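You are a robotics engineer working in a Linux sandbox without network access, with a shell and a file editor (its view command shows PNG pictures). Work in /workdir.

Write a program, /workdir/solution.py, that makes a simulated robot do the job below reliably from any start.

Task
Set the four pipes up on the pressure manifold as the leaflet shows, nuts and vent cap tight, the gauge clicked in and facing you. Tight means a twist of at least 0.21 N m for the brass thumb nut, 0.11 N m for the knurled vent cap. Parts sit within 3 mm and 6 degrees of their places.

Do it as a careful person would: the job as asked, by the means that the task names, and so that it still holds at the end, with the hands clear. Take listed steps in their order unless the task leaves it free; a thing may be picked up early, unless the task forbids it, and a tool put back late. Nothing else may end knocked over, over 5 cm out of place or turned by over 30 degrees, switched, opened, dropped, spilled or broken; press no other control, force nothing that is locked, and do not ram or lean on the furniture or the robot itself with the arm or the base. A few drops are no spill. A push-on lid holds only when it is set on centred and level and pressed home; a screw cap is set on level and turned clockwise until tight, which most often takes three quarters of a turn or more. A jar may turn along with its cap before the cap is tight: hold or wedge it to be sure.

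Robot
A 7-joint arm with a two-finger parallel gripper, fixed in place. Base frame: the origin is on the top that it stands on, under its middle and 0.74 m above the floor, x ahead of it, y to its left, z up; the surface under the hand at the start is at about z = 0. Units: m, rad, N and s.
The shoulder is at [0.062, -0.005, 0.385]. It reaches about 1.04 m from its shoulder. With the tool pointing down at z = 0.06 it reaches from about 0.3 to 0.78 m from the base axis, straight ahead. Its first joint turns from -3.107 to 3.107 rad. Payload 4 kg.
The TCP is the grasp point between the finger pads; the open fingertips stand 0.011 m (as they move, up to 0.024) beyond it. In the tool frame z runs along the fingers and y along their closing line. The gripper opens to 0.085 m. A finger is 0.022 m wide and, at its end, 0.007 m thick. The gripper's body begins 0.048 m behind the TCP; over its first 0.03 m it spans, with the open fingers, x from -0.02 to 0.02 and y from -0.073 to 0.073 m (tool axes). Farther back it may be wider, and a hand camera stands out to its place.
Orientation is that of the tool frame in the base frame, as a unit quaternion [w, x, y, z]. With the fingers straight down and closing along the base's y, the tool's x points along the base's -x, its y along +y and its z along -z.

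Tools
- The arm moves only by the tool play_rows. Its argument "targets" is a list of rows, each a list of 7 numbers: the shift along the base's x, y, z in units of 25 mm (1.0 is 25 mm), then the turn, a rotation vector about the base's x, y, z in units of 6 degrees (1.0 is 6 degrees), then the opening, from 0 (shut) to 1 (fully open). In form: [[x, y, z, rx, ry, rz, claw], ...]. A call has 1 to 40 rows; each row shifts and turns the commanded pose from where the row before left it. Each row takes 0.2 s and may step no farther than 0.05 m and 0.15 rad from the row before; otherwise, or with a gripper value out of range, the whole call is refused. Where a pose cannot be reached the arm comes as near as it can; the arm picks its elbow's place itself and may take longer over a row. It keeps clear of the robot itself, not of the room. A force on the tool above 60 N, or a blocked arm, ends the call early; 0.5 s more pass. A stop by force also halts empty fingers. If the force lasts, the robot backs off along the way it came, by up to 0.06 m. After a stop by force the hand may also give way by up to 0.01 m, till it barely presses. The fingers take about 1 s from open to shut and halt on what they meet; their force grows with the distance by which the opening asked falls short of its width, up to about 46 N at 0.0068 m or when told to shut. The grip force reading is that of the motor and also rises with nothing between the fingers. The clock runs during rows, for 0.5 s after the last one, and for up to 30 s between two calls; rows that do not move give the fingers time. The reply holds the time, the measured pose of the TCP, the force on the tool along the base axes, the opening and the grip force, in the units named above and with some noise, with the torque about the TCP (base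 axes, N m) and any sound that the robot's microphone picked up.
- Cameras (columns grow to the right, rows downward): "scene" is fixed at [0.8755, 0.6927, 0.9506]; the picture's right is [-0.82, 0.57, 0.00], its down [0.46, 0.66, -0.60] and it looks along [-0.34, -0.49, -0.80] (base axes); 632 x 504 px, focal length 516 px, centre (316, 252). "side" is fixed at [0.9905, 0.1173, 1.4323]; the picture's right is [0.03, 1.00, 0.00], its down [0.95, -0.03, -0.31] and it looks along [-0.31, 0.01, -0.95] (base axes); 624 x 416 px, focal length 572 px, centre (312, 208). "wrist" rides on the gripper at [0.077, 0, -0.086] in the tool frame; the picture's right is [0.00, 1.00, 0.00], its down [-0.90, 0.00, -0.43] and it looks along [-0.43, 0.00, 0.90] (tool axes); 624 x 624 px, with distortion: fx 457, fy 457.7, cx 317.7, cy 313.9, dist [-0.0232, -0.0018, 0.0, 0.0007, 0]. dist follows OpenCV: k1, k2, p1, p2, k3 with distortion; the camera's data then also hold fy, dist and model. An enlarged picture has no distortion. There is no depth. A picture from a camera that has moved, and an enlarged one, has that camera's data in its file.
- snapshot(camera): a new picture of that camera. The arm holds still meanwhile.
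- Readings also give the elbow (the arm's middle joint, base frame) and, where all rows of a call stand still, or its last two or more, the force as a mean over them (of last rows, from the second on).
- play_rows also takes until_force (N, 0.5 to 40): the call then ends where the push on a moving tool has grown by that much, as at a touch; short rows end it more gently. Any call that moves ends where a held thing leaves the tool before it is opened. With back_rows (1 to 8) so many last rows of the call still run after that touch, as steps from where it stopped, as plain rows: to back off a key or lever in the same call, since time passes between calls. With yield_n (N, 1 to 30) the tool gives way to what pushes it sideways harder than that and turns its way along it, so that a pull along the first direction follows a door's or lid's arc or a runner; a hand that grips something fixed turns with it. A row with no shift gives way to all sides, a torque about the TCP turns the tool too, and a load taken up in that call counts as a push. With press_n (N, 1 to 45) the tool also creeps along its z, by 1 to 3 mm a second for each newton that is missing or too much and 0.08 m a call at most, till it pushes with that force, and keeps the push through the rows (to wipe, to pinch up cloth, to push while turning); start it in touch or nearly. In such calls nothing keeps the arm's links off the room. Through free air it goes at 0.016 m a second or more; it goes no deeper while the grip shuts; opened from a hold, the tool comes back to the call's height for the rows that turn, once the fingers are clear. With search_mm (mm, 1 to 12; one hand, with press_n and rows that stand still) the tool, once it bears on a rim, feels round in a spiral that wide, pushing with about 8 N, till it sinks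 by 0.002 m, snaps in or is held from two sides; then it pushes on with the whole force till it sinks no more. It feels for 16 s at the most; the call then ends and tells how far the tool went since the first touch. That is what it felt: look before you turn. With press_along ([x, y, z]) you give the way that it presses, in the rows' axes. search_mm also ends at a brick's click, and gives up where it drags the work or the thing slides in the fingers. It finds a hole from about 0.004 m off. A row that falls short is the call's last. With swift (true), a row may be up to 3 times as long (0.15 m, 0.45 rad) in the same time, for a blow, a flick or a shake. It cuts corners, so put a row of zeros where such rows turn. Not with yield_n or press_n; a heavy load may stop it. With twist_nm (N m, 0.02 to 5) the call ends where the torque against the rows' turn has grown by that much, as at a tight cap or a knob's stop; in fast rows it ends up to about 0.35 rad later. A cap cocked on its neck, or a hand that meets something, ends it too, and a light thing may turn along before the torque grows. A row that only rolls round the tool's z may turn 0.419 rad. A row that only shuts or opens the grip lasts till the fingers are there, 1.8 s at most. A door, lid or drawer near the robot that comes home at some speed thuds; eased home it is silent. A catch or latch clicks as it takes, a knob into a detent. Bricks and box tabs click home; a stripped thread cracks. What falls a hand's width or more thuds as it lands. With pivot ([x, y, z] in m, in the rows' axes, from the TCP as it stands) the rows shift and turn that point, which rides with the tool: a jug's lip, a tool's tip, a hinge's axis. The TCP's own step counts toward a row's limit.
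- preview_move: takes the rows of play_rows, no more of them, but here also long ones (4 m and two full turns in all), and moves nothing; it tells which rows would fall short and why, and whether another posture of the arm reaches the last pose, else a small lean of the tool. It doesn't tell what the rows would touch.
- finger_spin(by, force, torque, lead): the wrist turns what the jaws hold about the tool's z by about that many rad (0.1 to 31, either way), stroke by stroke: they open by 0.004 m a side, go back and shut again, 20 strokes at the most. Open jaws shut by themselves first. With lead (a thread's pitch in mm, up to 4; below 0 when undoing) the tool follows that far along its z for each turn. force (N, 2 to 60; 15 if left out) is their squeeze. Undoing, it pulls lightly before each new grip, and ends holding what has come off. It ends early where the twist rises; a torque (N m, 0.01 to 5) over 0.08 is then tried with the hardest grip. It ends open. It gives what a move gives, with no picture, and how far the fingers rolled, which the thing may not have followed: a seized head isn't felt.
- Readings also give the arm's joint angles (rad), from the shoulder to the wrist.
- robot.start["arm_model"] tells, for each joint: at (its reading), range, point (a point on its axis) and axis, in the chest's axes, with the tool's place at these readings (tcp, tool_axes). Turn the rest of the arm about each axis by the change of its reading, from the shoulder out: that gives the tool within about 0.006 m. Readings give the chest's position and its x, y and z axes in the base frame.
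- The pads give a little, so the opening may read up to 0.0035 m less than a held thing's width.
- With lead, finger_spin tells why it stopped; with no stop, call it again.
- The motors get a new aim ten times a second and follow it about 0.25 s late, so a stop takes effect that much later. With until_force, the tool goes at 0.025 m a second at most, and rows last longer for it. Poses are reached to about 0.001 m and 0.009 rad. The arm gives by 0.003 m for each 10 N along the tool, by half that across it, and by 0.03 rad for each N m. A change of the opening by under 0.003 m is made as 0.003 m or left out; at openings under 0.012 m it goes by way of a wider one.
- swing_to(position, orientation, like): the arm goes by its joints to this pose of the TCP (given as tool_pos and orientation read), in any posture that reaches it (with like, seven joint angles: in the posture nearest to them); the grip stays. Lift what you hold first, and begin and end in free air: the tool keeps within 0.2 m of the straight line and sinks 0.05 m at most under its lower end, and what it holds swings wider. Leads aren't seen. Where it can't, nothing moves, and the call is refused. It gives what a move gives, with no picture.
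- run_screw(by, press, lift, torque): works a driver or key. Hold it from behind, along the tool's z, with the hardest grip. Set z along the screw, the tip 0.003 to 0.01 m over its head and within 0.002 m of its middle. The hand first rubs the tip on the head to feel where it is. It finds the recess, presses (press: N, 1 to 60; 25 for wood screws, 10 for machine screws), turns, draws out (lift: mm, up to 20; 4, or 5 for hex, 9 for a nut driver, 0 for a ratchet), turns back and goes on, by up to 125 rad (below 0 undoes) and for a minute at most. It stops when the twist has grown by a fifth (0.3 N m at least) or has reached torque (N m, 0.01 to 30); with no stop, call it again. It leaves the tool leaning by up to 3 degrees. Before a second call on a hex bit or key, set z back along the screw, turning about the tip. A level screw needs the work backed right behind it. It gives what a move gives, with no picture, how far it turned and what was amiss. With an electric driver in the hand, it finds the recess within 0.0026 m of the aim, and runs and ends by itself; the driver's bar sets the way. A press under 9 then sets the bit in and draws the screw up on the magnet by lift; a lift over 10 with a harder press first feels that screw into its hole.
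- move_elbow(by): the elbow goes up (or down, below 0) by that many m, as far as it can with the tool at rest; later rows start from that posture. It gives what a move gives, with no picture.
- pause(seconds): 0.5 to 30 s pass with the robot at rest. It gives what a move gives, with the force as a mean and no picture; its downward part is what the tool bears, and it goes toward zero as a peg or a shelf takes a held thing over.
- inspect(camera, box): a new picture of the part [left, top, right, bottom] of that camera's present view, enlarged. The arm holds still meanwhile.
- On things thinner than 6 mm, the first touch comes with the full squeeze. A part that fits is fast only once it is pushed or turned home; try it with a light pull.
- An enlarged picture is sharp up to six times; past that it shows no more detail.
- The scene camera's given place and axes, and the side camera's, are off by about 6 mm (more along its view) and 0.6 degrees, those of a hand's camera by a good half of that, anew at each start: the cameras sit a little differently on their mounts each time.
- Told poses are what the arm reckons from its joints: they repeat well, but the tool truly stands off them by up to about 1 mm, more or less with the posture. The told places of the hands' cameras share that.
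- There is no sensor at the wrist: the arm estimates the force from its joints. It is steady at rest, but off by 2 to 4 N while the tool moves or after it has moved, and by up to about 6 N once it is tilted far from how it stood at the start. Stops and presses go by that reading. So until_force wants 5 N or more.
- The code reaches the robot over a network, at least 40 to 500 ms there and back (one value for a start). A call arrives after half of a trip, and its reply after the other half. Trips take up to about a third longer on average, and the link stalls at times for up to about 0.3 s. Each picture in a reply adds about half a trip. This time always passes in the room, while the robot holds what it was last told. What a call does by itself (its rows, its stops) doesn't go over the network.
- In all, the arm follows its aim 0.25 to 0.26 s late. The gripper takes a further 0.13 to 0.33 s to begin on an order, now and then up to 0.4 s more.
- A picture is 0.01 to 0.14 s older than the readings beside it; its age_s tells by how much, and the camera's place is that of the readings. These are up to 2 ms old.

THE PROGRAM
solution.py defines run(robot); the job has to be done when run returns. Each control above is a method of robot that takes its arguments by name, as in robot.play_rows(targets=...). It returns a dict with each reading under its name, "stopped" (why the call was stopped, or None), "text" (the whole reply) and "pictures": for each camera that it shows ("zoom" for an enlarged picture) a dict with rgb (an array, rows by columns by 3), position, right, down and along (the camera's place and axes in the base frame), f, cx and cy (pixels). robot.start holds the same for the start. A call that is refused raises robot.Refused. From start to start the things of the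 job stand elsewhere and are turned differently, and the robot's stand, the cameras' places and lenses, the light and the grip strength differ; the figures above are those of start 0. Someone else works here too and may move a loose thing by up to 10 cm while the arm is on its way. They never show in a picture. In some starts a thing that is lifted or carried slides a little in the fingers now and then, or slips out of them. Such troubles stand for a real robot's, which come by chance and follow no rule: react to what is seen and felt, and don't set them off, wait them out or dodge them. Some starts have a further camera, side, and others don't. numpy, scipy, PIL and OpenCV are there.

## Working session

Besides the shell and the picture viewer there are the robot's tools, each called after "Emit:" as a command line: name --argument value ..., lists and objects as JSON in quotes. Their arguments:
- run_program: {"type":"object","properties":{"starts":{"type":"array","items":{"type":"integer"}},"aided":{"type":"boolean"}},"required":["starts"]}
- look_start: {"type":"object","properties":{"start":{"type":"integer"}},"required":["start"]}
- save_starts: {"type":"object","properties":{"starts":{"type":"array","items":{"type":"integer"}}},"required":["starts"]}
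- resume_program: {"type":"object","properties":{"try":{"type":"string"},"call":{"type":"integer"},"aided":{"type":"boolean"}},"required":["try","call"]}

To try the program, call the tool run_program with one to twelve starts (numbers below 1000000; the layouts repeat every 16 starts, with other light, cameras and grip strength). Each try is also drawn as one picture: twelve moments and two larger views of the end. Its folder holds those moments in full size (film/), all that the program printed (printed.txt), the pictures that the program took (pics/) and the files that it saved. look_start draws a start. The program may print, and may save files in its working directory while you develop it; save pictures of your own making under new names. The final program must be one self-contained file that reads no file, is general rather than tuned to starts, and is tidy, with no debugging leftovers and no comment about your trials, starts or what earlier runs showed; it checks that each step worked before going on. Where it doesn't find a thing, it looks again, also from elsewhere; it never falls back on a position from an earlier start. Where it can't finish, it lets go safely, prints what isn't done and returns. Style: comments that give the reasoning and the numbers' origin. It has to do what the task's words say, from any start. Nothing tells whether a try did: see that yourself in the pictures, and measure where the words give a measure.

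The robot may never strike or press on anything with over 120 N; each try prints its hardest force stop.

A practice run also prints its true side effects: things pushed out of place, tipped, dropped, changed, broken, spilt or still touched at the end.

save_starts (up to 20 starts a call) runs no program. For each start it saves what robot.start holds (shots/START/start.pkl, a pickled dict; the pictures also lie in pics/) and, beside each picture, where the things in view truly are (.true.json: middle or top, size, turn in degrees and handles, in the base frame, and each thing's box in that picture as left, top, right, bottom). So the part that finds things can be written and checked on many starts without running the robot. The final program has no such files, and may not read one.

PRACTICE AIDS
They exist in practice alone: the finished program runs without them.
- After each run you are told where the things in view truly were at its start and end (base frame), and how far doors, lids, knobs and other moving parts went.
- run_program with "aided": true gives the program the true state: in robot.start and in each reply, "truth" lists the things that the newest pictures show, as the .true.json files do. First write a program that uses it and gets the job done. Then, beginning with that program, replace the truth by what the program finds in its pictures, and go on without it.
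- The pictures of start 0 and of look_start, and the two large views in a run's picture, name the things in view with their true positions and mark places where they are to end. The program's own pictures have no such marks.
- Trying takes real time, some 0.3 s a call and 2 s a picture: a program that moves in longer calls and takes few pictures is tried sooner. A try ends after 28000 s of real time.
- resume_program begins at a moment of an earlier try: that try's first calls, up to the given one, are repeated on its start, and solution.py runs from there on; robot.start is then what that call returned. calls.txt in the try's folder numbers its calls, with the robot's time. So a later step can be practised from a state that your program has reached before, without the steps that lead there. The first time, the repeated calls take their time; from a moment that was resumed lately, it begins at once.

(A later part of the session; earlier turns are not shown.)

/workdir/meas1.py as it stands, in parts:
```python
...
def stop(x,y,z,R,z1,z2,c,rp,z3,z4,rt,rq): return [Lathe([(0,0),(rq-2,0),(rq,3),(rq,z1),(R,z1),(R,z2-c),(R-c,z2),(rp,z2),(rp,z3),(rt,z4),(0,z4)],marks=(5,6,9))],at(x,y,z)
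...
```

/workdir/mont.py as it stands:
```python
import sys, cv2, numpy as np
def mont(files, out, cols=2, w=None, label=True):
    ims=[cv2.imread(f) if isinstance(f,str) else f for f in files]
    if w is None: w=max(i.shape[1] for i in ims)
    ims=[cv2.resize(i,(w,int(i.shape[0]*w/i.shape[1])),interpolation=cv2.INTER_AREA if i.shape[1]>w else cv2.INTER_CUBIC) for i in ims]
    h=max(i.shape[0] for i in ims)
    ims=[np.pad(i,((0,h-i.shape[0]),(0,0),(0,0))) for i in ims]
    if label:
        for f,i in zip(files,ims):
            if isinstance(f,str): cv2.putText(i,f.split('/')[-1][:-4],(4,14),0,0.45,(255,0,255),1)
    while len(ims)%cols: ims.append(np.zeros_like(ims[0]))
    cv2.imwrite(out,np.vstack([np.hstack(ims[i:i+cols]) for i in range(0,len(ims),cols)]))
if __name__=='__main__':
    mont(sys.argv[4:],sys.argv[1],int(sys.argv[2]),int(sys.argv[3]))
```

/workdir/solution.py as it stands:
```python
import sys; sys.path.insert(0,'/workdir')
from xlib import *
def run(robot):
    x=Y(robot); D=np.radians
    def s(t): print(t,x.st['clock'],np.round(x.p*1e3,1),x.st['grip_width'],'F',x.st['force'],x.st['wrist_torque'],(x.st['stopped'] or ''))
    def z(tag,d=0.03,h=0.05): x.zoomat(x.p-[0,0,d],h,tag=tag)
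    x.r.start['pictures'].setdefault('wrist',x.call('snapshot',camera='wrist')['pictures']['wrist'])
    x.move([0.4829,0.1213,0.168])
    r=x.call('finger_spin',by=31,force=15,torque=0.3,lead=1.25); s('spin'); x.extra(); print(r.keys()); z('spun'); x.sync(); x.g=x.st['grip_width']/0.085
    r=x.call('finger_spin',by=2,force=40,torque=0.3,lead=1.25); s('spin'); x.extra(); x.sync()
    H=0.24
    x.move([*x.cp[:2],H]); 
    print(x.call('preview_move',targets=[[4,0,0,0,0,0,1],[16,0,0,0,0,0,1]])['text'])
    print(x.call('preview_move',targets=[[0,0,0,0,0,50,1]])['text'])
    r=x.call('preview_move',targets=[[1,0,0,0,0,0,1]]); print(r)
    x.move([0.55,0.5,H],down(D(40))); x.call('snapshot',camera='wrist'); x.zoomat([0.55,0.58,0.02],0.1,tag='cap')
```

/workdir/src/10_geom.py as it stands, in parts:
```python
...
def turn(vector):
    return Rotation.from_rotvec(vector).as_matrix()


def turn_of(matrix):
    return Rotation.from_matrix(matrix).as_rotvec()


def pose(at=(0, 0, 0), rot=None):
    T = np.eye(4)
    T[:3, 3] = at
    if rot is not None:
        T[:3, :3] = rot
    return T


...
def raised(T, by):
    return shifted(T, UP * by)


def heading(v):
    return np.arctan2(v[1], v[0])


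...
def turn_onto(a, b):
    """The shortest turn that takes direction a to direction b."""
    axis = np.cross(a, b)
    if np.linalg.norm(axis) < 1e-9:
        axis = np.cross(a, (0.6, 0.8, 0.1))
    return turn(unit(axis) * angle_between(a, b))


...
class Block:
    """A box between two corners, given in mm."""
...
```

```bash
cd /workdir && cat > src/20_arm.py <<'E'
# ---------------------------------------------------------------------------
# The arm and the hand
# ---------------------------------------------------------------------------

# Link lengths from robot.start["arm_model"]; WRIST runs from joint 6 to the TCP.
SHOULDER = np.array([0.06, 0.0, 0.385])
UPPER_ARM, FOREARM, WRIST = 0.4208, 0.3143, 0.3095
FULL_OPEN = 0.085
# The wrist camera in the tool frame: its columns are right, down and along.
LENS = pose((0.077, 0, -0.086), np.array([[0, 1, 0], [-0.9025, 0, -0.4308], [-0.4308, 0, 0.9025]]).T)
DOWN = np.diag([1.0, -1.0, -1.0])


def tip(width):
    """How far the fingertips stand beyond the TCP. They swing on a 57 mm link,
    from 11 mm when open to 24 mm when shut."""
    return -0.0327 + np.sqrt(0.05715 ** 2 - (width / 2 - 0.0049) ** 2)


def hand_solids(width):
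    """Fingers and palm in the tool frame, as the cameras show them."""
    w, t = width / MM / 2, tip(width) / MM
    solids = [Block((-20, -38, -49), (20, 38, -102))]
    for s in (-1, 1):
        solids += [Block((-11, s * w, t), (11, s * (w + 7), t - 38)),
                   Block((-9, s * (w + 7), t - 7), (9, s * (w + 13), t - 45)),
                   Block((-14, s * w, t - 45), (14, s * (w + 32), -75)),
                   Block((-20, s * 30, -66), (20, s * (66 + w / 5), -95))]
    return solids


def skin(block, step):
    """Points on the faces of a block, about step apart."""
    spans = [np.linspace(lo, hi, int(np.ceil((hi - lo) / step)) + 1) for lo, hi in zip(block.low, block.high)]
    points = np.stack(np.meshgrid(*spans), -1).reshape(-1, 3)
    return points[(np.isclose(points, block.low) | np.isclose(points, block.high)).any(axis=1)]


def sleeve(radius, start, end, step):
    a, z = np.meshgrid(np.arange(0, 2 * np.pi, step / radius), np.arange(start, end, -step))
    return np.c_[radius * np.cos(a.ravel()), radius * np.sin(a.ravel()), z.ravel()]


# What rides behind the palm: the gripper's round body, its plug, the camera
# with its strut, the vision module and the wrist itself.
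HAND_BACK = np.vstack([sleeve(0.038, -0.102, -0.14, 0.012), sleeve(0.048, -0.14, -0.35, 0.025),
                       skin(Block((-55, -20, -84), (-32, 20, -121)), 0.011),
                       skin(Block((62, -14, -83), (98, 14, -117)), 0.01),
                       skin(Block((30, -6, -96), (62, 6, -117)), 0.012),
                       skin(Block((40, -46, -138), (76, 46, -168)), 0.02)])


@functools.lru_cache(None)
def hand_points(width):
    solids = hand_solids(width)
    return np.vstack([HAND_BACK] + [skin(b, 0.0056 if b.high[2] > -0.01 else 0.012) for b in solids])


def in_reach(tools, slack=0.0):
    """Which of the tool poses the arm takes with its elbow up and room left in
    its joints. Also gives the elbow and the wrist for each."""
    rot = tools[:, :3, :3]
    wrist = tools[:, :3, 3] - WRIST * rot[:, :, 2]
    way = wrist - SHOULDER
    span, flat = np.linalg.norm(way, axis=1), np.hypot(way[:, 0], way[:, 1])
    out = np.c_[way[:, :2] / flat[:, None], 0 * flat]
    cosine = (FOREARM ** 2 + span ** 2 - UPPER_ARM ** 2) / (2 * FOREARM * span)
    slope = (np.arctan2(way[:, 2], flat) - np.arccos(np.clip(cosine, -1, 1)))[:, None]
    along = np.cos(slope) * out + np.sin(slope) * UP
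    over = np.cos(slope) * UP - np.sin(slope) * out
    rel = np.stack([over, np.cross(along, over), along], 1) @ rot
    bend = np.arccos(np.clip(rel[:, 2, 2], -1, 1))
    roll = np.arctan2(rel[:, 1, 0] - rel[:, 0, 1], rel[:, 0, 0] + rel[:, 1, 1])
    # Joint 4 allows spans of 0.243 to 0.735 m, joint 6 2.04 rad and joint 7 3.05 rad.
    ok = (span > 0.28) & (span < 0.716 + slack) & (flat > 0.16) & (bend < 1.85) & (np.abs(roll) < 2.45 + 20 * slack)
    return ok, wrist - FOREARM * along, wrist


def to_polar(T):
    """A tool pose as radius, azimuth, height, lean (two numbers) and roll, the
    last three taken from the arm's own plane. Blending these never winds the
    wrist past its stop. Roll 0 has the camera on the far side."""
    way = T[:3, 3] - SHOULDER
    rot = turn(-UP * heading(way)) @ T[:3, :3]
    lean = turn_onto(-UP, rot[:, 2])
    return np.r_[np.hypot(way[0], way[1]), heading(way), T[2, 3], turn_of(lean)[:2], heading(lean.T @ rot[:, 0])]


def from_polar(polar):
    radius, azimuth, z, lean_x, lean_y, roll = polar
    swing = turn(UP * azimuth)
    return pose(SHOULDER * (1, 1, 0) + swing @ (radius, 0, z),
                swing @ turn((lean_x, lean_y, 0)) @ turn(UP * roll) @ DOWN)


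def blend(a, b, step, turn_step=0.12):
    """The poses of a straight move from a to b, one for each row."""
    shift, spin = b[:3, 3] - a[:3, 3], turn_of(b[:3, :3] @ a[:3, :3].T)
    n = int(max(1, np.ceil(np.linalg.norm(shift) / step), np.ceil(np.linalg.norm(spin) / turn_step)))
    return [pose(a[:3, 3] + shift * k / n, turn(spin * k / n) @ a[:3, :3]) for k in range(1, n + 1)]


class Arm:
    """Rows count from the commanded pose, so that pose is kept here as `aim`,
    beside the measured one, `tool`."""

    def __init__(self, robot):
        self.robot = robot
        self.read(robot.start)
        self.aim = self.tool
        self.opening = self.width

    def read(self, reply):
        w, x, y, z = reply["orientation"]
        self.tool = pose(reply["tool_pos"], Rotation.from_quat([x, y, z, w]).as_matrix())
        self.width = reply["grip_width"]
        self.force = np.array(reply["force"])
        self.torque = np.array(reply["wrist_torque"])
        self.joints = reply["joint angles"]

    def call(self, name, **arguments):
        reply = getattr(self.robot, name)(**arguments)
        if "tool_pos" in reply:
            self.read(reply)
        return reply

    def rows(self, poses, openings=None):
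        rows = []
        for a, b, opening in zip([self.aim] + poses, poses, openings or [self.opening] * len(poses)):
            spin = turn_of(b[:3, :3] @ a[:3, :3].T) / np.radians(6)
            rows.append([float(v) for v in (*(b - a)[:3, 3] / 0.025, *spin, min(opening / FULL_OPEN, 1))])
        return rows

    def follow(self, poses, openings=None, **options):
        """Plays one row for each pose. Returns why it stopped early, or None."""
        for k in range(0, len(poses), 40):
            some = openings and openings[k:k + 40]
            self.reply = self.call("play_rows", targets=self.rows(poses[k:k + 40], some), **options)
            self.aim, self.opening = poses[k:k + 40][-1], some[-1] if some else self.opening
            if self.reply["stopped"]:
                self.aim = self.tool
                return self.reply["stopped"]
        return None

    def reaches(self, poses):
        """Asks the robot whether it can follow the poses."""
        some = poses[::-1][::len(poses) // 30 + 1][::-1]
        try:
            return "fall short" not in self.call("preview_move", targets=self.rows(some))["text"]
        except self.robot.Refused:
            return False

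    def line(self, to, step=0.03, **options):
        return self.follow(blend(self.aim, to, step), **options)

    def settle(self, to, within=0.5 * MM):
        """Joint friction leaves the tool up to 2 mm off its aim. Taking out the
        whole error at once only overshoots, so 70 % goes in each round."""
        for _ in range(4):
            error, spin = (to - self.tool)[:3, 3], turn_of(to[:3, :3] @ self.tool[:3, :3].T)
            if np.abs(error).max() < within and np.linalg.norm(spin) < 12 * within:
                break
            aim = pose(self.aim[:3, 3] + 0.7 * error, turn(0.7 * spin) @ self.aim[:3, :3])
            self.line(aim, max(np.linalg.norm(error) / 3, 0.2 * MM))

    def grip(self, opening):
        self.follow([self.aim], [opening])
E
cat > src/00_head.py <<'E'
import functools

import cv2
import numpy as np
from scipy import ndimage
from scipy.optimize import least_squares
from scipy.spatial.transform import Rotation
E
cat > build.py <<'E'
import sys,glob
# build.py [dev file]: concatenates src/*.py (and a dev tail) into solution.py; also writes lib.py for offline work
parts=[open(f).read().rstrip()+'\n' for f in sorted(glob.glob('/workdir/src/*.py'))]
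text='\n\n'.join(parts)
open('/workdir/lib.py','w').write(text)
if len(sys.argv)>1: text+='\n\n'+open(sys.argv[1]).read()
open('/workdir/solution.py','w').write(text)
E
mkdir -p dev && cat > dev/survey0.py <<'E'
def run(robot):
    import pickle,time
    arm=Arm(robot); log=[]
    def go(T):
        a,b=to_polar(arm.aim),to_polar(T)
        if abs(a[5])>2 and a[5]*arm.joints[6]<0: a[5]+=2*np.pi*np.sign(arm.joints[6])
        n=int(np.ceil(max(abs(b[1]-a[1])*0.8/0.04,abs(b[0]-a[0])/0.04,(abs(b[5]-a[5])+abs(b[1]-a[1])+np.linalg.norm(b[3:5]-a[3:5]))/0.13)))
        return arm.follow([from_polar(a+(b-a)*k/n) for k in range(1,n+1)]+[T])
    arm.line(raised(arm.aim,0.36-arm.aim[2,3]))
    stops=[(0.42,a) for a in np.linspace(-84,84,7)]+[(0.69,a) for a in np.linspace(84,-84,9)]
    for k,(r,a) in enumerate(stops):
        st=go(from_polar([r,np.radians(a),0.36,0,-0.445,0]))
        if k==0: arm.call('move_elbow',by=0.3)
        rep=arm.call('inspect',camera='wrist',box=[0,0,624,624])
        log.append(dict(pic=rep['pictures']['zoom'],tool=arm.tool,w=arm.width,q=arm.joints,truth=rep.get('truth')))
        if st or k in(0,15): print(k,st,arm.joints,rep['clock'])
    pickle.dump(log,open('log.pkl','wb'))
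E
python build.py dev/survey0.py
```

```text
(no output)
```

Emit:
run_program --starts '[0,2,14]' --aided true

```text
start 0: the program crashed; ended at 10 s after 4 calls; force stops 0; side effects: none; picture: runs/020_start0/film.png
truly, at the start (base frame, m): pressure manifold middle [0.507, 0.24, 0.077], turned 90.0 degrees; flat gasket middle [0.605, 0.015, 0.022], turned 90.0 degrees; blue test pipe middle [0.41, -0.096, 0.053], turned 16.0 degrees; brass stopper middle [0.648, -0.236, 0.02], turned 160.0 degrees; flat gasket middle [0.535, 0.015, 0.022], turned 90.0 degrees; green test pipe middle [0.429, -0.226, 0.045], turned 55.0 degrees; brass stopper middle [0.535, -0.06, 0.028], turned 90.0 degrees; flat gasket middle [0.465, 0.015, 0.022], turned 90.0 degrees; black test pipe middle [0.514, -0.256, 0.045], turned 76.0 degrees; brass stopper middle [0.473, -0.11, 0.028], turned 39.0 degrees; flat gasket middle [0.395, 0.015, 0.022], turned 90.0 degrees; yellow test pipe middle [0.289, -0.096, 0.015], turned 92.0 degrees; brass stopper middle [0.616, 0.118, 0.02], turned -135.0 degrees; clamp yoke middle [0.526, 0.494, 0.025], turned -178.0 degrees; brass thumb nut middle [0.534, 0.412, 0.008], turned -18.0 degrees; brass thumb nut middle [0.53, 0.545, 0.016], turned -176.0 degrees
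truly, at the end (base frame, m): pressure manifold middle [0.507, 0.24, 0.077], turned 90.0 degrees; flat gasket middle [0.605, 0.015, 0.022], turned 90.0 degrees; blue test pipe middle [0.41, -0.096, 0.053], turned 16.0 degrees; brass stopper middle [0.648, -0.236, 0.02], turned 160.0 degrees; flat gasket middle [0.535, 0.015, 0.022], turned 90.0 degrees; green test pipe middle [0.429, -0.226, 0.045], turned 55.0 degrees; brass stopper middle [0.535, -0.06, 0.028], turned 90.0 degrees; flat gasket middle [0.465, 0.015, 0.022], turned 90.0 degrees; black test pipe middle [0.514, -0.256, 0.045], turned 76.0 degrees; brass stopper middle [0.473, -0.11, 0.028], turned 39.0 degrees; flat gasket middle [0.395, 0.015, 0.022], turned 90.0 degrees; yellow test pipe middle [0.289, -0.096, 0.015], turned 92.0 degrees; brass stopper middle [0.616, 0.118, 0.02], turned -135.0 degrees; clamp yoke middle [0.526, 0.494, 0.025], turned -178.0 degrees; brass thumb nut middle [0.534, 0.412, 0.008], turned -18.0 degrees; brass thumb nut middle [0.53, 0.545, 0.016], turned -176.0 degrees
Traceback (most recent call last):
  File "solution.py", line 374, in run
    if st or k in(0,15): print(k,st,arm.joints,rep['clock'])
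                                               ~~~^^^^^^^^^
KeyError: 'clock'

start 2: the program crashed; ended at 12 s after 5 calls; force stops 0; side effects: none; picture: runs/020_start2/film.png
truly, at the start (base frame, m): pressure manifold middle [0.523, 0.17, 0.077], turned 135.0 degrees; flat gasket middle [0.771, 0.085, 0.022], turned 135.0 degrees; blue test pipe middle [0.848, 0.053, 0.053], turned -16.0 degrees; brass stopper middle [0.722, 0.203, 0.02], turned 117.0 degrees; flat gasket middle [0.721, 0.036, 0.022], turned 135.0 degrees; green test pipe middle [0.947, -0.126, 0.045], turned 154.0 degrees; brass stopper middle [0.774, -0.017, 0.028], turned 135.0 degrees; flat gasket middle [0.672, -0.014, 0.022], turned 135.0 degrees; black test pipe middle [0.646, 0.265, 0.045], turned -41.0 degrees; brass stopper middle [0.747, -0.081, 0.028], turned 48.0 degrees; flat gasket middle [0.622, -0.063, 0.022], turned 135.0 degrees; yellow test pipe middle [0.752, -0.254, 0.045], turned 140.0 degrees; brass stopper middle [0.85, -0.226, 0.02], turned -167.0 degrees; clamp yoke middle [0.347, 0.359, 0.025], turned -135.0 degrees; brass thumb nut middle [0.514, 0.324, 0.008], turned -20.0 degrees; brass thumb nut middle [0.297, 0.446, 0.017], turned -171.0 degrees
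truly, at the end (base frame, m): pressure manifold middle [0.523, 0.17, 0.077], turned 135.0 degrees; flat gasket middle [0.771, 0.085, 0.022], turned 135.0 degrees; blue test pipe middle [0.848, 0.053, 0.053], turned -16.0 degrees; brass stopper middle [0.722, 0.203, 0.02], turned 117.0 degrees; flat gasket middle [0.721, 0.036, 0.022], turned 135.0 degrees; green test pipe middle [0.947, -0.126, 0.045], turned 154.0 degrees; brass stopper middle [0.774, -0.017, 0.028], turned 135.0 degrees; flat gasket middle [0.672, -0.014, 0.022], turned 135.0 degrees; black test pipe middle [0.646, 0.265, 0.045], turned -41.0 degrees; brass stopper middle [0.747, -0.081, 0.028], turned 48.0 degrees; flat gasket middle [0.622, -0.063, 0.022], turned 135.0 degrees; yellow test pipe middle [0.752, -0.254, 0.045], turned 140.0 degrees; brass stopper middle [0.85, -0.226, 0.02], turned -167.0 degrees; clamp yoke middle [0.347, 0.359, 0.025], turned -135.0 degrees; brass thumb nut middle [0.514, 0.324, 0.008], turned -20.0 degrees; brass thumb nut middle [0.297, 0.446, 0.017], turned -171.0 degrees
Traceback (most recent call last):
  File "solution.py", line 374, in run
    if st or k in(0,15): print(k,st,arm.joints,rep['clock'])
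                                               ~~~^^^^^^^^^
KeyError: 'clock'

start 14: the program crashed; ended at 9 s after 4 calls; force stops 0; side effects: none; picture: runs/020_start14/film.png
truly, at the start (base frame, m): pressure manifold middle [0.543, -0.219, 0.077], turned -139.0 degrees; flat gasket middle [0.438, -0.417, 0.022], turned 45.0 degrees; blue test pipe middle [0.121, -0.304, 0.045], turned -179.0 degrees; brass stopper middle [0.215, -0.566, 0.02], turned -73.0 degrees; flat gasket middle [0.389, -0.368, 0.022], turned 45.0 degrees; green test pipe middle [0.239, -0.335, 0.053], turned 156.0 degrees; brass stopper middle [0.322, -0.445, 0.028], turned -108.0 degrees; flat gasket middle [0.339, -0.318, 0.022], turned 45.0 degrees; black test pipe middle [0.095, -0.417, 0.045], turned 147.0 degrees; brass stopper middle [0.286, -0.371, 0.028], turned 45.0 degrees; flat gasket middle [0.29, -0.269, 0.022], turned 45.0 degrees; yellow test pipe middle [0.159, -0.519, 0.045], turned 146.0 degrees; brass stopper middle [0.37, -0.578, 0.02], turned -170.0 degrees; clamp yoke middle [0.68, -0.05, 0.025], turned 136.0 degrees; brass thumb nut middle [0.864, 0.024, 0.011], turned 144.0 degrees; brass thumb nut middle [0.734, -0.021, 0.016], turned 69.0 degrees
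truly, at the end (base frame, m): pressure manifold middle [0.543, -0.219, 0.077], turned -139.0 degrees; flat gasket middle [0.438, -0.417, 0.022], turned 45.0 degrees; blue test pipe middle [0.121, -0.304, 0.045], turned -179.0 degrees; brass stopper middle [0.215, -0.566, 0.02], turned -73.0 degrees; flat gasket middle [0.389, -0.368, 0.022], turned 45.0 degrees; green test pipe middle [0.239, -0.335, 0.053], turned 156.0 degrees; brass stopper middle [0.322, -0.445, 0.028], turned -108.0 degrees; flat gasket middle [0.339, -0.318, 0.022], turned 45.0 degrees; black test pipe middle [0.095, -0.417, 0.045], turned 147.0 degrees; brass stopper middle [0.286, -0.371, 0.028], turned 45.0 degrees; flat gasket middle [0.29, -0.269, 0.022], turned 45.0 degrees; yellow test pipe middle [0.159, -0.519, 0.045], turned 146.0 degrees; brass stopper middle [0.37, -0.578, 0.02], turned -170.0 degrees; clamp yoke middle [0.68, -0.05, 0.025], turned 136.0 degrees; brass thumb nut middle [0.864, 0.024, 0.011], turned 144.0 degrees; brass thumb nut middle [0.734, -0.021, 0.016], turned 69.0 degrees
Traceback (most recent call last):
  File "solution.py", line 374, in run
    if st or k in(0,15): print(k,st,arm.joints,rep['clock'])
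                                               ~~~^^^^^^^^^
KeyError: 'clock'
```

```bash
cd /workdir; python - <<'E'
import pickle,cv2
from mont import mont
L=pickle.load(open('runs/020_start2/log.pkl','rb'))
mont([l['pic']['rgb'][:,:,::-1].copy() for l in L],'dbg/a.png',4,400)
E
```

```text
Traceback (most recent call last):
  File "<stdin>", line 3, in <module>
FileNotFoundError: [Errno 2] No such file or directory: 'runs/020_start2/log.pkl'
```

View /workdir/dbg/a.png

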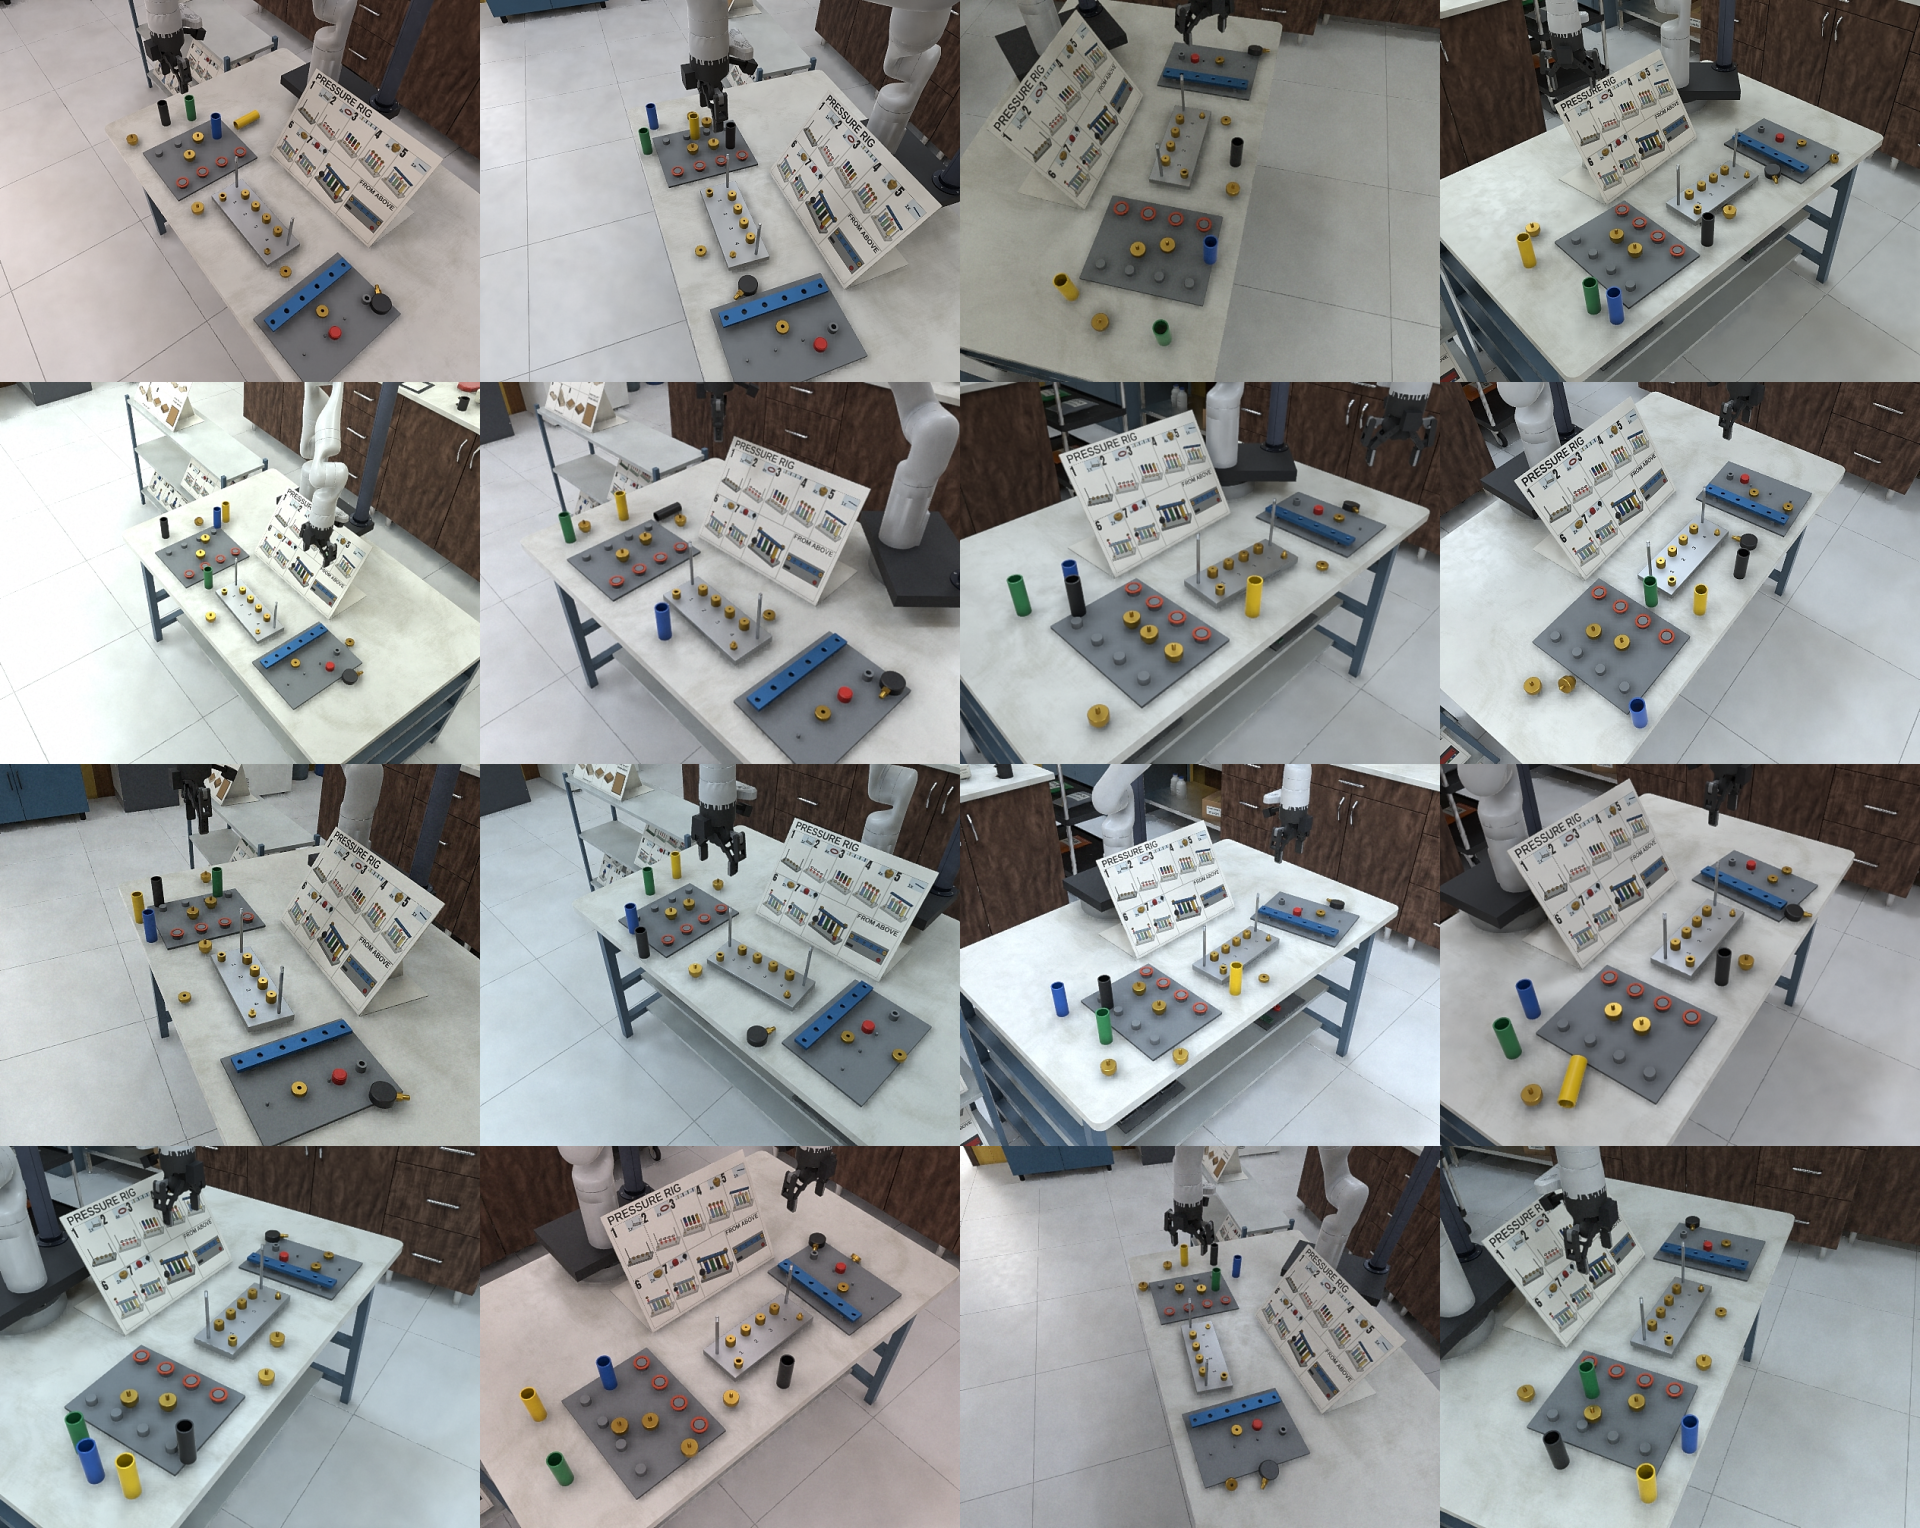

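```bash
cd /workdir && ls && cat build.py && cat src/00_head.py src/10_geom.py
```

```text
__pycache__
build.py
cal0.py
dbg
dev
kin0.py
lib.py
meas.py
meas1.py
meas2.py
mont.py
pics
runs
shots
show.py
solution.py
src
start0
xlib.py
import sys,glob
# build.py [dev file]: concatenates src/*.py (and a dev tail) into solution.py; also writes lib.py for offline work
parts=[open(f).read().rstrip()+'\n' for f in sorted(glob.glob('/workdir/src/*.py'))]
text='\n\n'.join(parts)
open('/workdir/lib.py','w').write(text)
if len(sys.argv)>1: text+='\n\n'+open(sys.argv[1]).read()
open('/workdir/solution.py','w').write(text)
import functools

import cv2
import numpy as np
from scipy import ndimage
from scipy.optimize import least_squares
from scipy.spatial.transform import Rotation
# ---------------------------------------------------------------------------
# Poses (4 x 4 matrices, metres) and solids
# ---------------------------------------------------------------------------

MM = 0.001
UP = np.array([0.0, 0.0, 1.0])


def unit(v):
    v = np.asarray(v, float)
    return v / (np.linalg.norm(v, axis=-1, keepdims=True) + 1e-12)


def turn(vector):
    return Rotation.from_rotvec(vector).as_matrix()


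def turn_of(matrix):
    return Rotation.from_matrix(matrix).as_rotvec()


def pose(at=(0, 0, 0), rot=None):
    T = np.eye(4)
    T[:3, 3] = at
    if rot is not None:
        T[:3, :3] = rot
    return T


def flat_pose(x, y, z, yaw=0.0):
    return pose((x, y, z), turn(UP * yaw))


def inverse(T):
    return pose(-T[:3, :3].T @ T[:3, 3], T[:3, :3].T)


def apply(T, points):
    return np.asarray(points) @ T[:3, :3].T + T[:3, 3]


def shifted(T, by):
    return pose(T[:3, 3] + by, T[:3, :3])


def raised(T, by):
    return shifted(T, UP * by)


def heading(v):
    return np.arctan2(v[1], v[0])


def wrap(angle):
    return (angle + np.pi) % (2 * np.pi) - np.pi


def angle_between(a, b):
    return np.arccos(np.clip(unit(a) @ unit(b), -1, 1))


def tilt_of(T):
    return angle_between(T[:3, 2], UP)


def turn_onto(a, b):
    """The shortest turn that takes direction a to direction b."""
    axis = np.cross(a, b)
    if np.linalg.norm(axis) < 1e-9:
        axis = np.cross(a, (0.6, 0.8, 0.1))
    return turn(unit(axis) * angle_between(a, b))


class Lathe:
    """A turned solid. Its outline is a list of (radius, height) in mm that
    starts at the bottom and runs outward, up and back in. `marks` are the
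    corners whose circles show as creases inside the silhouette."""

    def __init__(self, outline, colour=None, marks=(), at=None):
        self.outline = np.array(outline, float) * MM
        self.colour = colour
        self.at = np.eye(4) if at is None else at
        self.back = inverse(self.at)
        self.reach = np.linalg.norm(self.outline, axis=1).max()
        rims = [(r, z, a, k in marks)
                for k, (r, z) in enumerate(self.outline) if r > 0
                for a in np.linspace(0, 2 * np.pi, int(14 + 1700 * r), endpoint=False)]
        r, z, a, marked = np.array(rims).T
        self.rim_points = np.c_[r * np.cos(a), r * np.sin(a), z]
        self.rim_ways = np.c_[-np.sin(a), np.cos(a), 0 * a]
        self.rim_marked = marked > 0
        walls = []
        for p, q in zip(self.outline, self.outline[1:]):
            if q[1] - p[1] > 2 * MM:
                n = int(np.clip((q[1] - p[1]) / (3 * MM), 1, 16))
                walls += [(*(p + (q - p) * (i + 0.5) / n), (q[0] - p[0]) / (q[1] - p[1])) for i in range(n)]
        self.walls = np.array(walls).reshape(-1, 3)

    def corners(self):
        return apply(self.at, self.rim_points)

    def edges(self, eye):
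        """Points that may lie on an edge as seen from eye, their tangents,
        and which of them are creases."""
        eye = apply(self.back, eye)
        r, z, slope = np.repeat(self.walls, 2, axis=0).T
        # A wall's limb is where its normal stands square to the line of sight.
        cosine = (r + slope * (eye[2] - z)) / (np.hypot(eye[0], eye[1]) + 1e-9)
        a = heading(eye) + np.arccos(np.clip(cosine, -1, 1)) * np.resize([1, -1], len(r))
        points = np.r_[self.rim_points, np.c_[r * np.cos(a), r * np.sin(a), z]]
        ways = np.r_[self.rim_ways, np.c_[slope * np.cos(a), slope * np.sin(a), 1 + 0 * a]]
        return apply(self.at, points), ways @ self.at[:3, :3].T, np.r_[self.rim_marked, np.zeros(len(r), bool)]

    def hit(self, eye, rays):
        """How far each unit ray runs from eye before it meets the solid."""
        eye, rays = apply(self.back, eye), rays @ self.at[:3, :3]
        depth = np.full(len(rays), np.inf)
        near = eye @ eye - (rays @ eye) ** 2 < self.reach ** 2
        if not near.any():
            return depth
        dx, dy, dz = rays[near].T[:, :, None]
        (r0, z0), (r1, z1) = self.outline[:-1].T, self.outline[1:].T
        level = np.abs(z1 - z0) < 1e-9
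        with np.errstate(all="ignore"):
            t = (z0[level] - eye[2]) / dz
            r = np.hypot(eye[0] + t * dx, eye[1] + t * dy)
            found = [np.where((t > 0) & ((r - r0[level]) * (r - r1[level]) <= 0), t, np.inf)]
            r0, z0, r1, z1 = r0[~level], z0[~level], r1[~level], z1[~level]
            slope = (r1 - r0) / (z1 - z0)
            at_eye = r0 + slope * (eye[2] - z0)
            a = dx ** 2 + dy ** 2 - (slope * dz) ** 2
            b = eye[0] * dx + eye[1] * dy - at_eye * slope * dz
            root = np.sqrt(b ** 2 - a * (eye[0] ** 2 + eye[1] ** 2 - at_eye ** 2))
            for t in ((-b - root) / a, (-b + root) / a):
                z = eye[2] + t * dz
                found.append(np.where((t > 0) & ((z - z0) * (z - z1) <= 0), t, np.inf))
        depth[near] = np.hstack(found).min(axis=1)
        return depth


class Block:
    """A box between two corners, given in mm."""

    def __init__(self, low, high, colour=None, at=None):
        self.low, self.high = np.minimum(low, high) * MM, np.maximum(low, high) * MM
        self.colour = colour
        self.at = np.eye(4) if at is None else at
        self.back = inverse(self.at)

    def rims(self, step):
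        """Points along the twelve edges, and the edges' directions."""
        points, ways = [], []
        for k in range(3):
            n = int(np.ceil((self.high[k] - self.low[k]) / step))
            spans = [(lo, hi) for lo, hi in zip(self.low, self.high)]
            spans[k] = self.low[k] + (self.high[k] - self.low[k]) * (np.arange(n) + 0.5) / n
            points.append(np.stack(np.meshgrid(*spans), -1).reshape(-1, 3))
            ways.append(np.tile(np.eye(3)[k], (4 * n, 1)))
        return apply(self.at, np.vstack(points)), np.vstack(ways) @ self.at[:3, :3].T

    def corners(self):
        return apply(self.at, np.stack(np.meshgrid(*zip(self.low, self.high)), -1).reshape(-1, 3))

    def edges(self, eye):
        points, ways = self.rims(6 * MM)
        return points, ways, np.zeros(len(points), bool)

    def hit(self, eye, rays):
        eye, rays = apply(self.back, eye), rays @ self.at[:3, :3] + 1e-12
        a, b = (self.low - eye) / rays, (self.high - eye) / rays
        enter, leave = np.minimum(a, b).max(axis=1), np.maximum(a, b).min(axis=1)
        return np.where((enter < leave) & (enter > 0), enter, np.inf)


def depths(solids, T, eye, rays):
    """Depth along each ray (columns) to each of the solids (rows) posed at T."""
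    eye, rays = apply(inverse(T), eye), rays @ T[:3, :3]
    return np.array([solid.hit(eye, rays) for solid in solids])
```

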